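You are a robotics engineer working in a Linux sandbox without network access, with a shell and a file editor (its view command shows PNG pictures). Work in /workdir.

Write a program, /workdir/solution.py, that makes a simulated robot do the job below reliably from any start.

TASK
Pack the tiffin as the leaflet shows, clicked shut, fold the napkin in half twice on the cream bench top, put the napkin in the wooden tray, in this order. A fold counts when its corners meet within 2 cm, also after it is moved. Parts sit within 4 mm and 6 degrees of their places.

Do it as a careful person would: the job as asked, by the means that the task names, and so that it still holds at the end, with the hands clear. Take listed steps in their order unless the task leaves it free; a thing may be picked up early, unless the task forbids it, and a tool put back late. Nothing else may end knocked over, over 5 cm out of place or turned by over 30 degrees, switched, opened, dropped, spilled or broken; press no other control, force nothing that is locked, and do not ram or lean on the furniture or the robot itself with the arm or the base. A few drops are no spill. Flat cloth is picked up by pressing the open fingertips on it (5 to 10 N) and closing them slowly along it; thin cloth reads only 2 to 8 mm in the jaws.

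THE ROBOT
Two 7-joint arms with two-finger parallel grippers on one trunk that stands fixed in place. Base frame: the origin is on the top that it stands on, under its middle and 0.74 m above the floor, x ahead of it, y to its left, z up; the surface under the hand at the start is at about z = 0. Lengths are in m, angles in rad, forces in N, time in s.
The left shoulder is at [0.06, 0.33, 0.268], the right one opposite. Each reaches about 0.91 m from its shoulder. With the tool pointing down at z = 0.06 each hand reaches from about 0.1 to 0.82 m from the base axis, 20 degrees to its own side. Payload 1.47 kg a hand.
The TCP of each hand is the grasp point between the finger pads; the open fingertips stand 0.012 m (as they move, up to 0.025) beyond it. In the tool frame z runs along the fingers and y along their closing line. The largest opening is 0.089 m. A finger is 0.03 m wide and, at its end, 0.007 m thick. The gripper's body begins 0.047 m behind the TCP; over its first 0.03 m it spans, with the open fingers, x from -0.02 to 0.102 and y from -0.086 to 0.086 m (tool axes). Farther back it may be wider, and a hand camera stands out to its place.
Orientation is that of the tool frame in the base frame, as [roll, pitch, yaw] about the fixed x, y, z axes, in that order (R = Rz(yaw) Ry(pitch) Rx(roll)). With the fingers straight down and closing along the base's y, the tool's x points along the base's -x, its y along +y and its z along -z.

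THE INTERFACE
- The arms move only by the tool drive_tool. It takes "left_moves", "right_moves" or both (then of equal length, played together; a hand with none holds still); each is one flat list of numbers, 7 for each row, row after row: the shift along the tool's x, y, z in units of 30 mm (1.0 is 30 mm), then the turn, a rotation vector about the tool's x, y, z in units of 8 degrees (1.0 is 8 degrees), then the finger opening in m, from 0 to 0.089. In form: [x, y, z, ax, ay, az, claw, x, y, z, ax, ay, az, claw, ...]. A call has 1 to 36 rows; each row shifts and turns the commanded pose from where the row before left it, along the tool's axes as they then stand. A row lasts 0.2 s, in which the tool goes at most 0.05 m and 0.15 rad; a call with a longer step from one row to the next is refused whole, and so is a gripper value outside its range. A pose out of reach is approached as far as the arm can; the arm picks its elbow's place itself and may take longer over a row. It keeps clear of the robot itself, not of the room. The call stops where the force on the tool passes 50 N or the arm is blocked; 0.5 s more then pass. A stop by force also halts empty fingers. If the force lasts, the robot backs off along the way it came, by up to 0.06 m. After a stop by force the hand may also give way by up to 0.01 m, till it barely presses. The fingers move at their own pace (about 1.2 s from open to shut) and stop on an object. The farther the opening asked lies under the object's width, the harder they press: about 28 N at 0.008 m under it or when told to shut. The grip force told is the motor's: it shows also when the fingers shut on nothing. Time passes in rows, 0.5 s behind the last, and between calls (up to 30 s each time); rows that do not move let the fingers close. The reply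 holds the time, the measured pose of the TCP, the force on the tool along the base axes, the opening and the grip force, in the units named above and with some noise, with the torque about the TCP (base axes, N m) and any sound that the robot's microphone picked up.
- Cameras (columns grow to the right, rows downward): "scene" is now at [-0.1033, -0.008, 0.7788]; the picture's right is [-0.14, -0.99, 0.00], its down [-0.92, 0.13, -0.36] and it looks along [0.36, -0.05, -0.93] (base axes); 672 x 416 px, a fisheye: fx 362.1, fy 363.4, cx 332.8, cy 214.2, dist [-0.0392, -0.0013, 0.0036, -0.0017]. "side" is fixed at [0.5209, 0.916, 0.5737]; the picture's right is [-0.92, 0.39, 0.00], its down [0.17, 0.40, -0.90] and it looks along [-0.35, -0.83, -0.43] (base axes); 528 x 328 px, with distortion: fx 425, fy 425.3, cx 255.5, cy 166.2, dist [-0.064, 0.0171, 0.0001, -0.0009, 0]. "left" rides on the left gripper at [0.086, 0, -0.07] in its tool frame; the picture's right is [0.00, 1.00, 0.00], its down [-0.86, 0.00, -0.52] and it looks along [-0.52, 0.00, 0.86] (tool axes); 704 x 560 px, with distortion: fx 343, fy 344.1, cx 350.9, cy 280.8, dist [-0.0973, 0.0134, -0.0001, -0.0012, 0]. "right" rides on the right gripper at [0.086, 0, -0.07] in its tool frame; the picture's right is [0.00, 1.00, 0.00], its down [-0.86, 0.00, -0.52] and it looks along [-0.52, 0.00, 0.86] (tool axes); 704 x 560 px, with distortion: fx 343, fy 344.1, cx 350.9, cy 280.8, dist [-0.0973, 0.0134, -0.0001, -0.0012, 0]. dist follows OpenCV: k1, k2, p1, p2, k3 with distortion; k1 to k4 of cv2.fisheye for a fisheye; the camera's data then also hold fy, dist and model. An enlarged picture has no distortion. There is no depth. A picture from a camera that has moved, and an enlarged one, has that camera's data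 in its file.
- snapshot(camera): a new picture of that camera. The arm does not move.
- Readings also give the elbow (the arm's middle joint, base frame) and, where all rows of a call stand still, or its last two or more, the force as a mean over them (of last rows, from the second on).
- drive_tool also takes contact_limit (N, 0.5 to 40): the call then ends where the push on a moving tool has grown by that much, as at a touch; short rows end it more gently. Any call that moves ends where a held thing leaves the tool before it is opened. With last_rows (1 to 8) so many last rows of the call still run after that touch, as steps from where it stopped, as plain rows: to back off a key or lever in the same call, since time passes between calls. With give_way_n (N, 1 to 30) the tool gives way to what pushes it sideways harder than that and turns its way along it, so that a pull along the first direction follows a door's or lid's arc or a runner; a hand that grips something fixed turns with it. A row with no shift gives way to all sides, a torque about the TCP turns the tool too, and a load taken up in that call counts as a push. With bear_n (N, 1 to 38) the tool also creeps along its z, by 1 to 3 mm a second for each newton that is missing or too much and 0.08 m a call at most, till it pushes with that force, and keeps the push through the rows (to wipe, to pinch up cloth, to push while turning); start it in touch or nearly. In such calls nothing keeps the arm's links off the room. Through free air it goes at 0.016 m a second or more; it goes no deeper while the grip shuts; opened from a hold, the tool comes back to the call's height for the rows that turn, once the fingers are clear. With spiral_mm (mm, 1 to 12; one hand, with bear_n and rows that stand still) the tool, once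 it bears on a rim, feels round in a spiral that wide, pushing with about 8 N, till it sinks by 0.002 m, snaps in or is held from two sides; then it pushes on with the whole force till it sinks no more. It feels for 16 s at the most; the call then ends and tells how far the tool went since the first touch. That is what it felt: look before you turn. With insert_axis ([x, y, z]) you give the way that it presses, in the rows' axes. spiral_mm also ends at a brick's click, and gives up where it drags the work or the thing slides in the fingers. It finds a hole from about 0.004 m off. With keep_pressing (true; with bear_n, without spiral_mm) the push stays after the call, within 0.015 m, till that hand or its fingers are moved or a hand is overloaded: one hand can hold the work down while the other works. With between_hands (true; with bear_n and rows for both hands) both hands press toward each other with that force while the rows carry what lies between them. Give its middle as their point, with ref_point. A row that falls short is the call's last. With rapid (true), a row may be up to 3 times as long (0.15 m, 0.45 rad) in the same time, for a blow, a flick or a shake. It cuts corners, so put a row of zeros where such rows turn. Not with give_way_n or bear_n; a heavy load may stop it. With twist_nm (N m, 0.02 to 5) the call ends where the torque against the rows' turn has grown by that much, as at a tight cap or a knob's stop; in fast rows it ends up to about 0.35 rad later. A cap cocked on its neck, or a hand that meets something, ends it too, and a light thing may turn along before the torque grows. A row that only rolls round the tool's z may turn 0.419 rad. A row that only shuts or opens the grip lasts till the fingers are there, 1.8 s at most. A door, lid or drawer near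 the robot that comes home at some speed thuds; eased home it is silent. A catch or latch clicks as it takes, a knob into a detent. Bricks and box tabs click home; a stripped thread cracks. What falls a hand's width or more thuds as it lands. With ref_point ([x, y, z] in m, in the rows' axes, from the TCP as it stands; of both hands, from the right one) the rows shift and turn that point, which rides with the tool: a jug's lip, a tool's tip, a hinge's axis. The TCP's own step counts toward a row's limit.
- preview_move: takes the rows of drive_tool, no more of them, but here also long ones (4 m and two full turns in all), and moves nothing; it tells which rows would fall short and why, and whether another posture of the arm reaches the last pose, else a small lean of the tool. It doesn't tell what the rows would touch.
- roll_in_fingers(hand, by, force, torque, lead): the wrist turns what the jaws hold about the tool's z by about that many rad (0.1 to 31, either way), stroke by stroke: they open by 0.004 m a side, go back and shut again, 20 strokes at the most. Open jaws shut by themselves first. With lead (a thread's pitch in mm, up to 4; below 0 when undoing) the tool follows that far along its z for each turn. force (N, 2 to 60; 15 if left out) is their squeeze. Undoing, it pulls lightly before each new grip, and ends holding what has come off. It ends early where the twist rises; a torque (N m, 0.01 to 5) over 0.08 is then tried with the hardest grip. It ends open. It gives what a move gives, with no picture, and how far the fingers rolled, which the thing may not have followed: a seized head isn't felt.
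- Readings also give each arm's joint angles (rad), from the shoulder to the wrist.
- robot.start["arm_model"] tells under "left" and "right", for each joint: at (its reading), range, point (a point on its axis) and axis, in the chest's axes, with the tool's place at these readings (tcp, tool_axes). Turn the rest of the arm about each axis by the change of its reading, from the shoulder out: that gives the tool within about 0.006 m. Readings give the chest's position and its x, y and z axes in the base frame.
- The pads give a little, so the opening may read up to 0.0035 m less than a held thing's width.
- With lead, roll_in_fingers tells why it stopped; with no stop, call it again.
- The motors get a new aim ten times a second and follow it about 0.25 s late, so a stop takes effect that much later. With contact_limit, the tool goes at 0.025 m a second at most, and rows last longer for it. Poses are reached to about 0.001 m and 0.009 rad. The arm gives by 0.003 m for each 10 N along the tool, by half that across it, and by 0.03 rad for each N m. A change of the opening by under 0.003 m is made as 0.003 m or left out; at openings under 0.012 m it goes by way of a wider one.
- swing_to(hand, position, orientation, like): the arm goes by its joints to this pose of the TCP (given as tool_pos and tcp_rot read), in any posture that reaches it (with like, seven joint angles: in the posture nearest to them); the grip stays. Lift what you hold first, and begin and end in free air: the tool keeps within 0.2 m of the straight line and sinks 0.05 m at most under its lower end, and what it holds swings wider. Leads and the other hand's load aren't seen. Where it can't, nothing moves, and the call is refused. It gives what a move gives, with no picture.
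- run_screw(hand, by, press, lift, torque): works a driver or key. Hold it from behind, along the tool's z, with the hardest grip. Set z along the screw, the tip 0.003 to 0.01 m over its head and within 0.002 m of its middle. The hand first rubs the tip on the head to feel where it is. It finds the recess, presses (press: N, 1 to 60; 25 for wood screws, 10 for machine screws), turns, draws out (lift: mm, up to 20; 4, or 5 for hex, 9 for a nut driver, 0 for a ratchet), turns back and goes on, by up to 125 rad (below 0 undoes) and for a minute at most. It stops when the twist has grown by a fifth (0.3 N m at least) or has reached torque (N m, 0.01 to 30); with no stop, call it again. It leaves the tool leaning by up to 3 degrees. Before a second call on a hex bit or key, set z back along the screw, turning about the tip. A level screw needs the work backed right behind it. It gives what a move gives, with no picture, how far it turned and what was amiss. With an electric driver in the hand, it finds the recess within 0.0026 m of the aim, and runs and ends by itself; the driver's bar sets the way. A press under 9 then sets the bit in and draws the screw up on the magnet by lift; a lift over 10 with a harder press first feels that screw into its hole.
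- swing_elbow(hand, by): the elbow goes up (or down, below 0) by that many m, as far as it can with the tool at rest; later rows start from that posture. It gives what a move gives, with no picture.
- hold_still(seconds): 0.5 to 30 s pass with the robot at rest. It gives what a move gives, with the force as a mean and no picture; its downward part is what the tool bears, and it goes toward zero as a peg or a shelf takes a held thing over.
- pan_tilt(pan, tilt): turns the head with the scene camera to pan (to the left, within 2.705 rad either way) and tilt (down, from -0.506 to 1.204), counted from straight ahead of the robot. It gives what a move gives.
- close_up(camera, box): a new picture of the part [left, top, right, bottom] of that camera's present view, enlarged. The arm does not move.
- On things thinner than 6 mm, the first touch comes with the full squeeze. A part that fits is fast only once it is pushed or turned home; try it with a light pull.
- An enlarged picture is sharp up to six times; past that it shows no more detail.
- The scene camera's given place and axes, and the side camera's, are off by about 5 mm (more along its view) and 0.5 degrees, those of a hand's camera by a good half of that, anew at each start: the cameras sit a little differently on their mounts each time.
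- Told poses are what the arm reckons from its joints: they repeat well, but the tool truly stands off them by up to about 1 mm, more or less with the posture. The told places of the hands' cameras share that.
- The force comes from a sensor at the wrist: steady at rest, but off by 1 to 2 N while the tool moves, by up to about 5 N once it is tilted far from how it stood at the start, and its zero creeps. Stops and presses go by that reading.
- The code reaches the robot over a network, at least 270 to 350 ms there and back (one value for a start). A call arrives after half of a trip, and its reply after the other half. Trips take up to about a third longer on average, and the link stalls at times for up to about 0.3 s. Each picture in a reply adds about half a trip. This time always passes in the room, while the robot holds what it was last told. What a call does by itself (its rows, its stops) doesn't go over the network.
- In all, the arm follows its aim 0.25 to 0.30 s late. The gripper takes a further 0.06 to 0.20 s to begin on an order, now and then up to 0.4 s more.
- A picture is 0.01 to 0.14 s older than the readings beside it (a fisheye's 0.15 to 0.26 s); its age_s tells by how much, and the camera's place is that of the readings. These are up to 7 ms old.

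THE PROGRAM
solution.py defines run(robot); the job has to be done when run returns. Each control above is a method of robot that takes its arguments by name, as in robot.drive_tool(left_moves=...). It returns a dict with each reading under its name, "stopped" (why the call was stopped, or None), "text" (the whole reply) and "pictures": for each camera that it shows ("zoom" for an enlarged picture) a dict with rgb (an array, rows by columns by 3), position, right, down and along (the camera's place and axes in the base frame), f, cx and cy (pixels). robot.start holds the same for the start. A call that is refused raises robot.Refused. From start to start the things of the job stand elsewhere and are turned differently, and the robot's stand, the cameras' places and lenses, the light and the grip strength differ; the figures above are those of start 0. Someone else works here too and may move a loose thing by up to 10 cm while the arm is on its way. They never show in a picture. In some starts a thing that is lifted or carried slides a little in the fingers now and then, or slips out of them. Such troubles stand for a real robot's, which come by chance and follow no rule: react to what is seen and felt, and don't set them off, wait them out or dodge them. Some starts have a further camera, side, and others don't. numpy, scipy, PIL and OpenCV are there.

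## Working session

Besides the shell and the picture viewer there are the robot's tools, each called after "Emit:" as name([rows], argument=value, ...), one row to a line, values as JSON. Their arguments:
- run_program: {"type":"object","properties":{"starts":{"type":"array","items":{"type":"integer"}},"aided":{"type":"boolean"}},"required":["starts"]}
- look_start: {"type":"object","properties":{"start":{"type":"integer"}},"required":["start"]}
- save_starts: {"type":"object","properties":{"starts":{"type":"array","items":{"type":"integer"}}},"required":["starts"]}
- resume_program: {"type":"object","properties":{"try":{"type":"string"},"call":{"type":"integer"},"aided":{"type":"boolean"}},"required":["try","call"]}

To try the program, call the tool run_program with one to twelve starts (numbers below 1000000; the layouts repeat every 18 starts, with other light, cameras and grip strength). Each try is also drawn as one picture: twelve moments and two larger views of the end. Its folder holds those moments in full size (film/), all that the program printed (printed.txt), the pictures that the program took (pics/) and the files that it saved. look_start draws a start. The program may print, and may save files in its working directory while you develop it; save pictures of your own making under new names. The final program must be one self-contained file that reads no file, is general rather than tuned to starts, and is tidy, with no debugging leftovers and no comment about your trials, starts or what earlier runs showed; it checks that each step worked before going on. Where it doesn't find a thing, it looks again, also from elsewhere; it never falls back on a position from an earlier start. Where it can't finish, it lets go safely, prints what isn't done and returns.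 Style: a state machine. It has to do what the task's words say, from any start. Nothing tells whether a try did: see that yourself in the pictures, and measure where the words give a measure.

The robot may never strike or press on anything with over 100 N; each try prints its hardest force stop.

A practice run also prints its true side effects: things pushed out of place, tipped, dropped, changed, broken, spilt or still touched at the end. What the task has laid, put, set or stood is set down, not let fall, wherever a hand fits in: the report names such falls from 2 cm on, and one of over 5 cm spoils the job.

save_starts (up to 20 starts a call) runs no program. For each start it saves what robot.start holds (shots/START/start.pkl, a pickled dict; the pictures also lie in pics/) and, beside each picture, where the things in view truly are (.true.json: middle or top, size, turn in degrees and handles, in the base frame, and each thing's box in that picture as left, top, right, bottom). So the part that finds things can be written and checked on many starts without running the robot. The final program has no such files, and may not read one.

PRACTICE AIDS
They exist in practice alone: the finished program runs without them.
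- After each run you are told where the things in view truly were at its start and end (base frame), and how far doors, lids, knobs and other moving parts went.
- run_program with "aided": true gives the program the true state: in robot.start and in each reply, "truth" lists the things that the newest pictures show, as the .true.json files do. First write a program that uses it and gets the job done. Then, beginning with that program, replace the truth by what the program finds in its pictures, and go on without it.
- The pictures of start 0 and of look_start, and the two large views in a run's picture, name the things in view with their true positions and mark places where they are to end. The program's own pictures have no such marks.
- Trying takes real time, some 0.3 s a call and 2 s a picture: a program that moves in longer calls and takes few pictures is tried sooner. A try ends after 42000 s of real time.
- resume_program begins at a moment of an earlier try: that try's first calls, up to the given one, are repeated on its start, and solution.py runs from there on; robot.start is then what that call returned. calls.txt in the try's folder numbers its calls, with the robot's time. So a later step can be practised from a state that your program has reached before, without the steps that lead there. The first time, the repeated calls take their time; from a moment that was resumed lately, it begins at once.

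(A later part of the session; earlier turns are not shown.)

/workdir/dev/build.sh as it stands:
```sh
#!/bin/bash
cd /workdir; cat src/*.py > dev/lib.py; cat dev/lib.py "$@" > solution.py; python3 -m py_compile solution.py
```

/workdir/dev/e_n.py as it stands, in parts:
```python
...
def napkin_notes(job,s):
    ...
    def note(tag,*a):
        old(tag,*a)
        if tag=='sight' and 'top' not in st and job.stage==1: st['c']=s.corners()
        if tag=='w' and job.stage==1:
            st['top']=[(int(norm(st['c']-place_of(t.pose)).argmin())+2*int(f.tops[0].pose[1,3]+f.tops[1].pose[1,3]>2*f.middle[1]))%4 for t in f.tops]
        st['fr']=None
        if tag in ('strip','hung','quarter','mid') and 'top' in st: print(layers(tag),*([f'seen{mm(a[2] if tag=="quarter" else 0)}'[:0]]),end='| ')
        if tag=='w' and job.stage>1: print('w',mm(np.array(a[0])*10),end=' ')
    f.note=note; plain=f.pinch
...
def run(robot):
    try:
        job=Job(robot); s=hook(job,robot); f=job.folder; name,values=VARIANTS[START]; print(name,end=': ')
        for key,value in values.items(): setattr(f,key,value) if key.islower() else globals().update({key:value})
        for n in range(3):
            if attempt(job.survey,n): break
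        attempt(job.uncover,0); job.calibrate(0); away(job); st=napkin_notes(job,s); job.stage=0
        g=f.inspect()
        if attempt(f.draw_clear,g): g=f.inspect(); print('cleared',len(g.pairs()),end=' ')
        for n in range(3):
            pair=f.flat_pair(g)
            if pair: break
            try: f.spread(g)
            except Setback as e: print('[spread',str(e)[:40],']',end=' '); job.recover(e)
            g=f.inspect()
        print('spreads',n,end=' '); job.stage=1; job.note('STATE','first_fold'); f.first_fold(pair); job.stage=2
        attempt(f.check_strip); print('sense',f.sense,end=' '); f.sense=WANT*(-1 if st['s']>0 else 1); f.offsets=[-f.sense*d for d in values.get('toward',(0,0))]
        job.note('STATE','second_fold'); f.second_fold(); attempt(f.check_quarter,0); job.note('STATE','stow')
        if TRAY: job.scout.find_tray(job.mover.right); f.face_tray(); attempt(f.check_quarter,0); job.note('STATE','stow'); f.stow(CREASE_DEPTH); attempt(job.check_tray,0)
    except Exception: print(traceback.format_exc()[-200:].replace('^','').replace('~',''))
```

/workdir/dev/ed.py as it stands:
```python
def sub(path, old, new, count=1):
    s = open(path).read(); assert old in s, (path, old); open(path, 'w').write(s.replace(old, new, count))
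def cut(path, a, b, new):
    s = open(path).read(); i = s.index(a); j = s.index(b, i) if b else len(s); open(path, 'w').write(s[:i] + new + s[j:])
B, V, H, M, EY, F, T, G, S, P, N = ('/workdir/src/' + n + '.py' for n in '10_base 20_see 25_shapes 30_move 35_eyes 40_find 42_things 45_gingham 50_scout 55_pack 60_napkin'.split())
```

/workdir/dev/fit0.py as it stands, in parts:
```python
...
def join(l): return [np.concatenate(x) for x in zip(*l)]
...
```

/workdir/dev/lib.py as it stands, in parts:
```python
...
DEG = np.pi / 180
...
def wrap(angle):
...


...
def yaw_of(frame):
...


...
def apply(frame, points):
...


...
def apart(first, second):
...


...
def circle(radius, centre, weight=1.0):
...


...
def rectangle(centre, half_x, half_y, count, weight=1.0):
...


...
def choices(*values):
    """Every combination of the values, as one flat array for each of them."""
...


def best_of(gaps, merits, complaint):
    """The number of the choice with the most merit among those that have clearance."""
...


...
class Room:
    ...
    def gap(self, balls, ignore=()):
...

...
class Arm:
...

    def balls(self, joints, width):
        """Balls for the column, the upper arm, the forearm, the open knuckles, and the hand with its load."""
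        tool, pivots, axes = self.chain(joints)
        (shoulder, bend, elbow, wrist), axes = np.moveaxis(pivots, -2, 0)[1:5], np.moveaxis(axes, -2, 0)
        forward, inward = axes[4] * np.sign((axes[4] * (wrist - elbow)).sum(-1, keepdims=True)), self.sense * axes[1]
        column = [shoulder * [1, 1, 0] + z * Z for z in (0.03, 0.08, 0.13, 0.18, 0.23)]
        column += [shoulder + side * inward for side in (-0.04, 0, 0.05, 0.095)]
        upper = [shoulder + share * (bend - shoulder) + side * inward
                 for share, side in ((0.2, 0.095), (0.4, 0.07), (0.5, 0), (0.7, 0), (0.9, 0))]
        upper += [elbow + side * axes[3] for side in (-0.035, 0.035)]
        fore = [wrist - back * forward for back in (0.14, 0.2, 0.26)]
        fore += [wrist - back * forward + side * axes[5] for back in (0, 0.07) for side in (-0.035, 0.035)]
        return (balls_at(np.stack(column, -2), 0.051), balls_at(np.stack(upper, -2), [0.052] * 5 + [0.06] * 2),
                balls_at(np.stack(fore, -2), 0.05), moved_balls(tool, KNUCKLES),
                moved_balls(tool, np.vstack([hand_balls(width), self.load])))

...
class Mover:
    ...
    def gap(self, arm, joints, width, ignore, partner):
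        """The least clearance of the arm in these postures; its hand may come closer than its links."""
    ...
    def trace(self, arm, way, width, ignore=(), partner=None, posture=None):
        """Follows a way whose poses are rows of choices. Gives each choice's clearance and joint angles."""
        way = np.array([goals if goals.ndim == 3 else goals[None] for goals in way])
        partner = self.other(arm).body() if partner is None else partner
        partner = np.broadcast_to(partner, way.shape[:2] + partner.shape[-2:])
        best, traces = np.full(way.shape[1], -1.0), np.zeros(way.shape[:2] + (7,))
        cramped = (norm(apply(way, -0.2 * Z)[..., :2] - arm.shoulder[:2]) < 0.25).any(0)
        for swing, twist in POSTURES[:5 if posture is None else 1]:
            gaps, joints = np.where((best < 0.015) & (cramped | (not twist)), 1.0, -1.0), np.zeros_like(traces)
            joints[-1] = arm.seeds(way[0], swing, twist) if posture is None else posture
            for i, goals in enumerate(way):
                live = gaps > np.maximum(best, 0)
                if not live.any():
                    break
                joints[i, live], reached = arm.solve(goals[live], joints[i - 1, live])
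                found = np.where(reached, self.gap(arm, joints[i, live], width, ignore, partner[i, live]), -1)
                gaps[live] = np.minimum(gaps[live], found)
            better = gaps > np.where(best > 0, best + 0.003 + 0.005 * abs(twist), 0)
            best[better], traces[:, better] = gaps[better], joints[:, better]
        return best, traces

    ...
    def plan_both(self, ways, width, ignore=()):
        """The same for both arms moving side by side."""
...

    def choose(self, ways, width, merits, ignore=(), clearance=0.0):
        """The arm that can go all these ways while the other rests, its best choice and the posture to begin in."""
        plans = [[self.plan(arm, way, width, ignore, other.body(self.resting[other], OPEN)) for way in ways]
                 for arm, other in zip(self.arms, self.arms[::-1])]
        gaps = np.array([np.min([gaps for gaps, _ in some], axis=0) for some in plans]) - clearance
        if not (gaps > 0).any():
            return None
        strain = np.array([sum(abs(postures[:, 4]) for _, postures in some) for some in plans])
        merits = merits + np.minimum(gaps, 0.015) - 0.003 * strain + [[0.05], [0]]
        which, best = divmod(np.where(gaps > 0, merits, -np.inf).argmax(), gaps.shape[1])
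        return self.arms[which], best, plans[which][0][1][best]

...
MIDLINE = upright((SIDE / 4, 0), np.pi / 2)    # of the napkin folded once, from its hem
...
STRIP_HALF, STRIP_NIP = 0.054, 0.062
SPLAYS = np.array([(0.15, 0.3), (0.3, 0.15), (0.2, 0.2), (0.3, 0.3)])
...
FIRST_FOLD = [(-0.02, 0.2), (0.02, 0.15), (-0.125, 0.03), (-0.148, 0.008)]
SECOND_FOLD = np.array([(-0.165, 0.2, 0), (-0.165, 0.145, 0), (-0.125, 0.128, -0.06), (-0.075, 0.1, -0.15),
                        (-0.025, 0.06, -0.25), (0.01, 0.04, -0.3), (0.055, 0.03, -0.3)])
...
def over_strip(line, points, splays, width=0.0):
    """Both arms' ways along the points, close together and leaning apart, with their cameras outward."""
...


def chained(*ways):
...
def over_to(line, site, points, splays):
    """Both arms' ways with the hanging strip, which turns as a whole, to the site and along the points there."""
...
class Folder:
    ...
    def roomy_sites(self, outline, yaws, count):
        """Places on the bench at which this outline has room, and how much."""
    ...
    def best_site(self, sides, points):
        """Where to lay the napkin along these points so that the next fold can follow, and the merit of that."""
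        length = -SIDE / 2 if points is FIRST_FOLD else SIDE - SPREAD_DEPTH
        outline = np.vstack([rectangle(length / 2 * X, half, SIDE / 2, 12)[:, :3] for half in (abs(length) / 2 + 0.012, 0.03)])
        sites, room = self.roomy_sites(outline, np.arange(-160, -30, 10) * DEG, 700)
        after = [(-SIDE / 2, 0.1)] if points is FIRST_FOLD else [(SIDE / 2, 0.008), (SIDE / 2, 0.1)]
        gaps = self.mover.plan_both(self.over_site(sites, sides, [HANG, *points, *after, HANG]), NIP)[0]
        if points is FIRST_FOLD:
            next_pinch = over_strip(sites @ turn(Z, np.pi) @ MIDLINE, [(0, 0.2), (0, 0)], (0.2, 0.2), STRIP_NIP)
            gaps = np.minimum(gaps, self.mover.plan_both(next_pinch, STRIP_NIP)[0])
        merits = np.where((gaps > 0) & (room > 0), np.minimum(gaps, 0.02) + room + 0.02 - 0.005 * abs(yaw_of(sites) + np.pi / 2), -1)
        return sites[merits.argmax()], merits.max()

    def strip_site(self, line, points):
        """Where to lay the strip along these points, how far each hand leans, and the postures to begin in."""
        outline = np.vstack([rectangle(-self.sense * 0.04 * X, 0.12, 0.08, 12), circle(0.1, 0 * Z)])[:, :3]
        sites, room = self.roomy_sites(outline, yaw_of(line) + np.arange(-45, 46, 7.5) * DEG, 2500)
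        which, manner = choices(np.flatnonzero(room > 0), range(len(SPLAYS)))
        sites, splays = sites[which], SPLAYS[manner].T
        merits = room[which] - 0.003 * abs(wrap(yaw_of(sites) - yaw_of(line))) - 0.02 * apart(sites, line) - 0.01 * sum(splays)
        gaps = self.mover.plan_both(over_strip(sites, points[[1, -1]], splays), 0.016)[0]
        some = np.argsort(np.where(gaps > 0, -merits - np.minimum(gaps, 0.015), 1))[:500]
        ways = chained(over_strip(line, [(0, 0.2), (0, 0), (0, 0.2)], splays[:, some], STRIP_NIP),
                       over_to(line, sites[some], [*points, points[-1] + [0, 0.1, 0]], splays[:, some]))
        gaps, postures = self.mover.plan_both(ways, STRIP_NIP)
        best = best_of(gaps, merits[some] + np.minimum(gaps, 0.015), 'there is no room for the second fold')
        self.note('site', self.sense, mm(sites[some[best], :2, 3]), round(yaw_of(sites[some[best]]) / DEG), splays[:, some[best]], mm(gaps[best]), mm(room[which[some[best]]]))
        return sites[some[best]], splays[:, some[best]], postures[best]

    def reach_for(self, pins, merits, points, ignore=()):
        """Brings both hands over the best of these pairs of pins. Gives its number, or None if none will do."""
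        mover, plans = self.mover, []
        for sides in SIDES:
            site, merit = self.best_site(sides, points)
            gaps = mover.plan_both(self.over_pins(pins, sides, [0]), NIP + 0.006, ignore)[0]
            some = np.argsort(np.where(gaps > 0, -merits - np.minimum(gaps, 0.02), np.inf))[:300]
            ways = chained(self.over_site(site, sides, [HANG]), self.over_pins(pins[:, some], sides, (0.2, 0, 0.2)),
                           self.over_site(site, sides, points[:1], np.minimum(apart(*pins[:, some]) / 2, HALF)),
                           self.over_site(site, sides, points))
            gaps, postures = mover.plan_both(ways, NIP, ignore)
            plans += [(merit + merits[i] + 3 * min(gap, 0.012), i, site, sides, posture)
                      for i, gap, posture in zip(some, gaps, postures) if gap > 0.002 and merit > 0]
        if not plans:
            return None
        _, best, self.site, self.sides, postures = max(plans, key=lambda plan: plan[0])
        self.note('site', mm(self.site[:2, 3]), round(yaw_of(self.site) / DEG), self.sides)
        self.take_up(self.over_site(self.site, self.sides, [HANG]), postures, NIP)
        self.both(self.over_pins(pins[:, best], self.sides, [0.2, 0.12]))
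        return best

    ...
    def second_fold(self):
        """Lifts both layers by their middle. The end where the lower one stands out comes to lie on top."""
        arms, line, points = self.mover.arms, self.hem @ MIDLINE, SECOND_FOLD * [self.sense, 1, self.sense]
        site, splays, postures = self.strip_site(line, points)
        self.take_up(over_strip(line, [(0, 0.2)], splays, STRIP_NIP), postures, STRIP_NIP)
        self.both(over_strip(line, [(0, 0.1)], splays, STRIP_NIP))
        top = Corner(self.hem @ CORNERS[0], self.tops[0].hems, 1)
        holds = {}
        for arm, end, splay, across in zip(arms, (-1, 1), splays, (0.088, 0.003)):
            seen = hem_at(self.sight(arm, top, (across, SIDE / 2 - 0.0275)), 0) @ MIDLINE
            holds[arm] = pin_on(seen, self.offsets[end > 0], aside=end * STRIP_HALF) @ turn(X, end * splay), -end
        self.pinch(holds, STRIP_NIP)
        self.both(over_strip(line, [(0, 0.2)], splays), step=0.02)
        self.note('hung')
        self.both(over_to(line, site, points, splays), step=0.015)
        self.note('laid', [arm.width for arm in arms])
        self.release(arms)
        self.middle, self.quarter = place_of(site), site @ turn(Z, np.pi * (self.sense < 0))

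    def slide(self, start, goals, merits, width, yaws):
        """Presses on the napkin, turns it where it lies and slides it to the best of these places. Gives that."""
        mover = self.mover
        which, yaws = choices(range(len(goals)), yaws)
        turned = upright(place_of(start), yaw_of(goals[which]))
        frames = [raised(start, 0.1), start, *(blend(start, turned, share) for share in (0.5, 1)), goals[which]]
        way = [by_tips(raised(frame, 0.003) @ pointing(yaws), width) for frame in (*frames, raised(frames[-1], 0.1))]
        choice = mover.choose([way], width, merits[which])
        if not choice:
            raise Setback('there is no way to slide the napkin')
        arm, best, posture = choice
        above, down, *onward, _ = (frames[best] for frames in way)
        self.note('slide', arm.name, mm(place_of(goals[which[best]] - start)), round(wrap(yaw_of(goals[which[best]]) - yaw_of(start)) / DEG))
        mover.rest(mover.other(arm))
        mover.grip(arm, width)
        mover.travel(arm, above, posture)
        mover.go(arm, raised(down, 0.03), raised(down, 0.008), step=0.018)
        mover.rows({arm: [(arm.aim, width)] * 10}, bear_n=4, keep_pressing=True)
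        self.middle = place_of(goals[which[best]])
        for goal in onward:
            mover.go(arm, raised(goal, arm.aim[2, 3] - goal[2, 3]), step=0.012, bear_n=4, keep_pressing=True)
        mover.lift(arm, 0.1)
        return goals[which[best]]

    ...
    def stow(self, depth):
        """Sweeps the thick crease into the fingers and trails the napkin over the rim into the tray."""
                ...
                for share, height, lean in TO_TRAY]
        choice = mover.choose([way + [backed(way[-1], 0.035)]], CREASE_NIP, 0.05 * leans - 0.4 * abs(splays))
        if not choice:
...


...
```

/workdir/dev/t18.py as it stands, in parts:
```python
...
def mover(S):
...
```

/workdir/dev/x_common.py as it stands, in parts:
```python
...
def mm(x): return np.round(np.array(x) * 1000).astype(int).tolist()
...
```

```bash
cd /workdir && cat > /tmp/p1.py <<'EOF'
from ed import *
sub(M, """                found = np.where(reached, self.gap(arm, joints[i, live], width, ignore, partner[i, live]), -1)
                gaps[live] = np.minimum(gaps[live], found)
""", """                found = np.where(reached, self.gap(arm, joints[i, live], width, ignore, partner[i, live]), -1)
                gaps[live] = np.min([gaps[live], found, arm.leeway(joints[i, live])], axis=0)
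""")
sub(M, """    def balls(self, joints, width):""", """    def leeway(self, joints):
        \"\"\"How far the arm is from a joint's limit and from being stretched straight, as a clearance.\"\"\"
        spare = np.minimum(joints - self.limits[:, 0], self.limits[:, 1] - joints).min(-1)
        return 0.003 + 0.1 * np.minimum(spare, 0.5 * np.maximum(joints[..., 3] - 0.55, 0))

    def balls(self, joints, width):""")
cut(N, "    def strip_site(self, line, points):", "    def reach_for", '''    def strip_site(self, line):
        """Where to lay the strip and along which points, how far each hand leans aside, and the postures to begin in."""
        outline = np.vstack([rectangle(-self.sense * 0.04 * X, 0.12, 0.08, 12), circle(0.1, 0 * Z)])[:, :3]
        sites, room = self.roomy_sites(outline, yaw_of(line) + np.arange(-45, 46, 7.5) * DEG, 2500)
        which, manner = choices(np.flatnonzero(room > 0), range(len(SPLAYS)))
        sites, splays = sites[which], SPLAYS[manner].T
        merits = room[which] - 0.003 * abs(wrap(yaw_of(sites) - yaw_of(line))) - 0.02 * apart(sites, line) - 0.01 * sum(splays)
        for lean in LEANS:
            points = SECOND_FOLD * [self.sense, 1, self.sense * lean]
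            gaps = self.mover.plan_both(over_strip(sites, points[[1, -1]], splays), 0.016)[0]
            some = np.argsort(np.where(gaps > 0, -merits - np.minimum(gaps, 0.015), 1))[:500]
            ways = chained(over_strip(line, [(0, 0.2), (0, 0), (0, 0.2)], splays[:, some], STRIP_NIP),
                           over_to(line, sites[some], [*points, points[-1] + [0.02 * self.sense, 0.11, 0]], splays[:, some]))
            gaps, postures = self.mover.plan_both(ways, STRIP_NIP)
            if gaps.max() > 0.004:
                break
        best = best_of(gaps, merits[some] + np.minimum(gaps, 0.015), 'there is no room for the second fold')
        self.note('site', lean, mm(sites[some[best], :2, 3]), round(yaw_of(sites[some[best]]) / DEG), splays[:, some[best]], mm(gaps[best]), mm(room[which[some[best]]]))
        return sites[some[best]], points, splays[:, some[best]], postures[best]

''')
sub(N, """        arms, line, points = self.mover.arms, self.hem @ MIDLINE, SECOND_FOLD * [self.sense, 1, self.sense]
        site, splays, postures = self.strip_site(line, points)
""", """        arms, line = self.mover.arms, self.hem @ MIDLINE
        site, points, splays, postures = self.strip_site(line)
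""")
cut(N, "SECOND_FOLD = np.array(", "TO_TRAY", """SECOND_FOLD = np.array([(-0.165, 0.2, 0), (-0.165, 0.145, 0), (-0.125, 0.128, -0.2), (-0.075, 0.1, -0.5),
                        (-0.025, 0.06, -0.85), (0.01, 0.04, -1), (0.055, 0.03, -1)])    # the roll as a share of the lean
LEANS = 0.6, 0.45, 0.3
""")
sub(N, "+ room + 0.02 - 0.005 * abs(yaw_of(sites) + np.pi / 2), -1)", "+ room + 0.02 - 0.005 * abs(yaw_of(sites) + np.pi / 2) - 0.01 * abs(apply(sites, length / 2 * X)[:, 1]), -1)")
EOF
PYTHONPATH=dev python3 /tmp/p1.py; cat > dev/v1.py <<'EOF'
PROBE,WANT,TRAY=False,1,True
CONST=np.c_[SECOND_FOLD[:,:2],[0,-1,-1,-1,-1,-1,-1]]; BIG=(.9,.75,.6,.45,.3)
def rolled(l): return [(-0.02,0.2,0),(0.02,0.15,l),(-0.125,0.03,l),(-0.148,0.016,l)]
SV=dict(U={},R4=dict(FIRST_FOLD=rolled(.4)),L6={},C6=dict(SECOND_FOLD=CONST),C9=dict(SECOND_FOLD=CONST,LEANS=BIG),L9=dict(LEANS=BIG))
def V(*names): return ' '.join(names), {k:v for n in names for k,v in SV[n].items()}
VARIANTS={2:V('U','L6'),6:V('U','C6'),5:V('U','L9'),3:V('R4','C6'),7:V('R4','L6'),1:V('U','C9'),
          4:V('R4','L9'),8:V('U','L6'),17:V('U','C6'),15:V('U','C9'),0:V('R4','L6'),11:V('U','L9')}
EOF
dev/build.sh dev/x_common.py dev/x_job.py dev/e_n.py dev/v1.py; for s in 0 1 2 3 4 5 6 7 8 11 15 17; do echo $s; done | xargs -P2 -I{} python3 dev/t64.py {} "globals().update(VARIANTS[{}][1])" 2>&1 | sed 's/  */ /g; s/ \[[-0-9. ]*\]\]/]/g' | cut -c1-330
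```

```text
1 spread[290, 111]-90 ([275,-69],-90,(-1,-1)) (0.9,[275,6],180,([0.2,0.2]),9,20)
[miss right reach_for:2256 [ 0.43 -0.1 0.3 ]] 0 spread[275, 10]-90 ([305,-140],-90,(-1,-1)) (0.6,[350,-80],180,([0.3,0.15]),15,20)
2 spread[290, 188]-90 ([305,-67],-90,(-1,-1)) (0.6,[335,113],-165,([0.2,0.2]),10,20)
[miss left trail:2331 [0.17 0.09 0.07]] [miss left second_fold:2425 [0.19 0.14 0.18]] 3 spread[290, 175]-90 ([305,-80],-90,(-1,-1)) (0.6,[335,55],172,([0.3,0.15]),16,20)
[miss left trail:2331 [0.17 0.07 0.07]] 4 spread[290, 111]-90 ([305,-99],-90,(-1,-1)) (0.9,[275,-9],180,([0.2,0.2]),9,20)
5 spread[305, 191]-90 ([305,-64],-90,(-1,-1)) (0.6,[365,101],172,([0.2,0.2]),10,20)
6 spread[275, 14]-90 ([290,-136],-90,(-1,-1)) (0.6,[290,-76],180,([0.3,0.15]),18,20)
[miss left trail:2331 [0.17 0.07 0.07]] 7 spread[290, 170]-90 ([305,-100],-90,(-1,-1)) (0.6,[335,80],-165,([0.3,0.15]),7,20)
[miss left release:2309 [ 0.32 -0.3 0.17]] 8 spread[275, 191]-90 ([290,-79],-90,(-1,-1)) (0.45,[335,56],180,([0.3,0.15]),5,20)
11 spread[290, 109]-90 ([275,-71],-90,(-1,-1)) (0.9,[260,4],180,([0.2,0.2]),9,20)
[miss left trail:2330 [0.1 0.11 0.03]] [miss left trail:2331 [0.1 0.11 0.06]] 17 spread[275, 232]-90 ([260,-23],-80,(1,1)) (0.6,[305,97],168,([0.2,0.2]),6,20)
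[miss left trail:2331 [0.17 0.06 0.24]] [miss right second_fold:2423 [ 0.31 -0.02 0.05]] [miss left second_fold:2425 [0.17 0.18 0.17]] 15 spread[290, 231]-90 ([305,-39],-90,(1,1)) (0.6,[305,81],165,([0.3,0.15]),13,20)
```

```bash
cd /workdir && cat > /tmp/p1.py <<'EOF'
from ed import *
sub(M, "def choose(self, ways, width, merits, ignore=(), clearance=0.0):", "def choose(self, ways, width, merits, ignore=(), clearance=0.0, favour=0.05):")
sub(M, "+ [[0.05], [0]]", "+ [[favour], [0]]")
sub(N, "mover.choose([way], width, merits[which])", "mover.choose([way], width, merits[which], favour=0)")
sub(N, "0.05 * leans - 0.4 * abs(splays))", "0.05 * leans - 0.4 * abs(splays), favour=0)")
sub('/workdir/dev/e_n.py', "print('sense',f.sense,end=' '); f.sense=WANT*(-1 if st['s']>0 else 1)", "print('sense',f.sense,end=' '); f.sense=WANT*(-1 if st.get('s',1)>0 else 1)")
sub('/workdir/dev/e_n.py', "        st['fr']=None\n", "        st['fr']=None\n        if tag=='site' and job.stage==2: print('lean',a[0],end=' ')\n")
EOF
PYTHONPATH=dev python3 /tmp/p1.py; dev/build.sh dev/x_common.py dev/x_job.py dev/e_n.py dev/v1.py; python3 dev/t64.py 8
```

```text
8 spread[275, 191]-90 ([290,-79],-90,(-1,-1)) (0.45,[335,56],180,([0.3,0.15]),5,20)
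```

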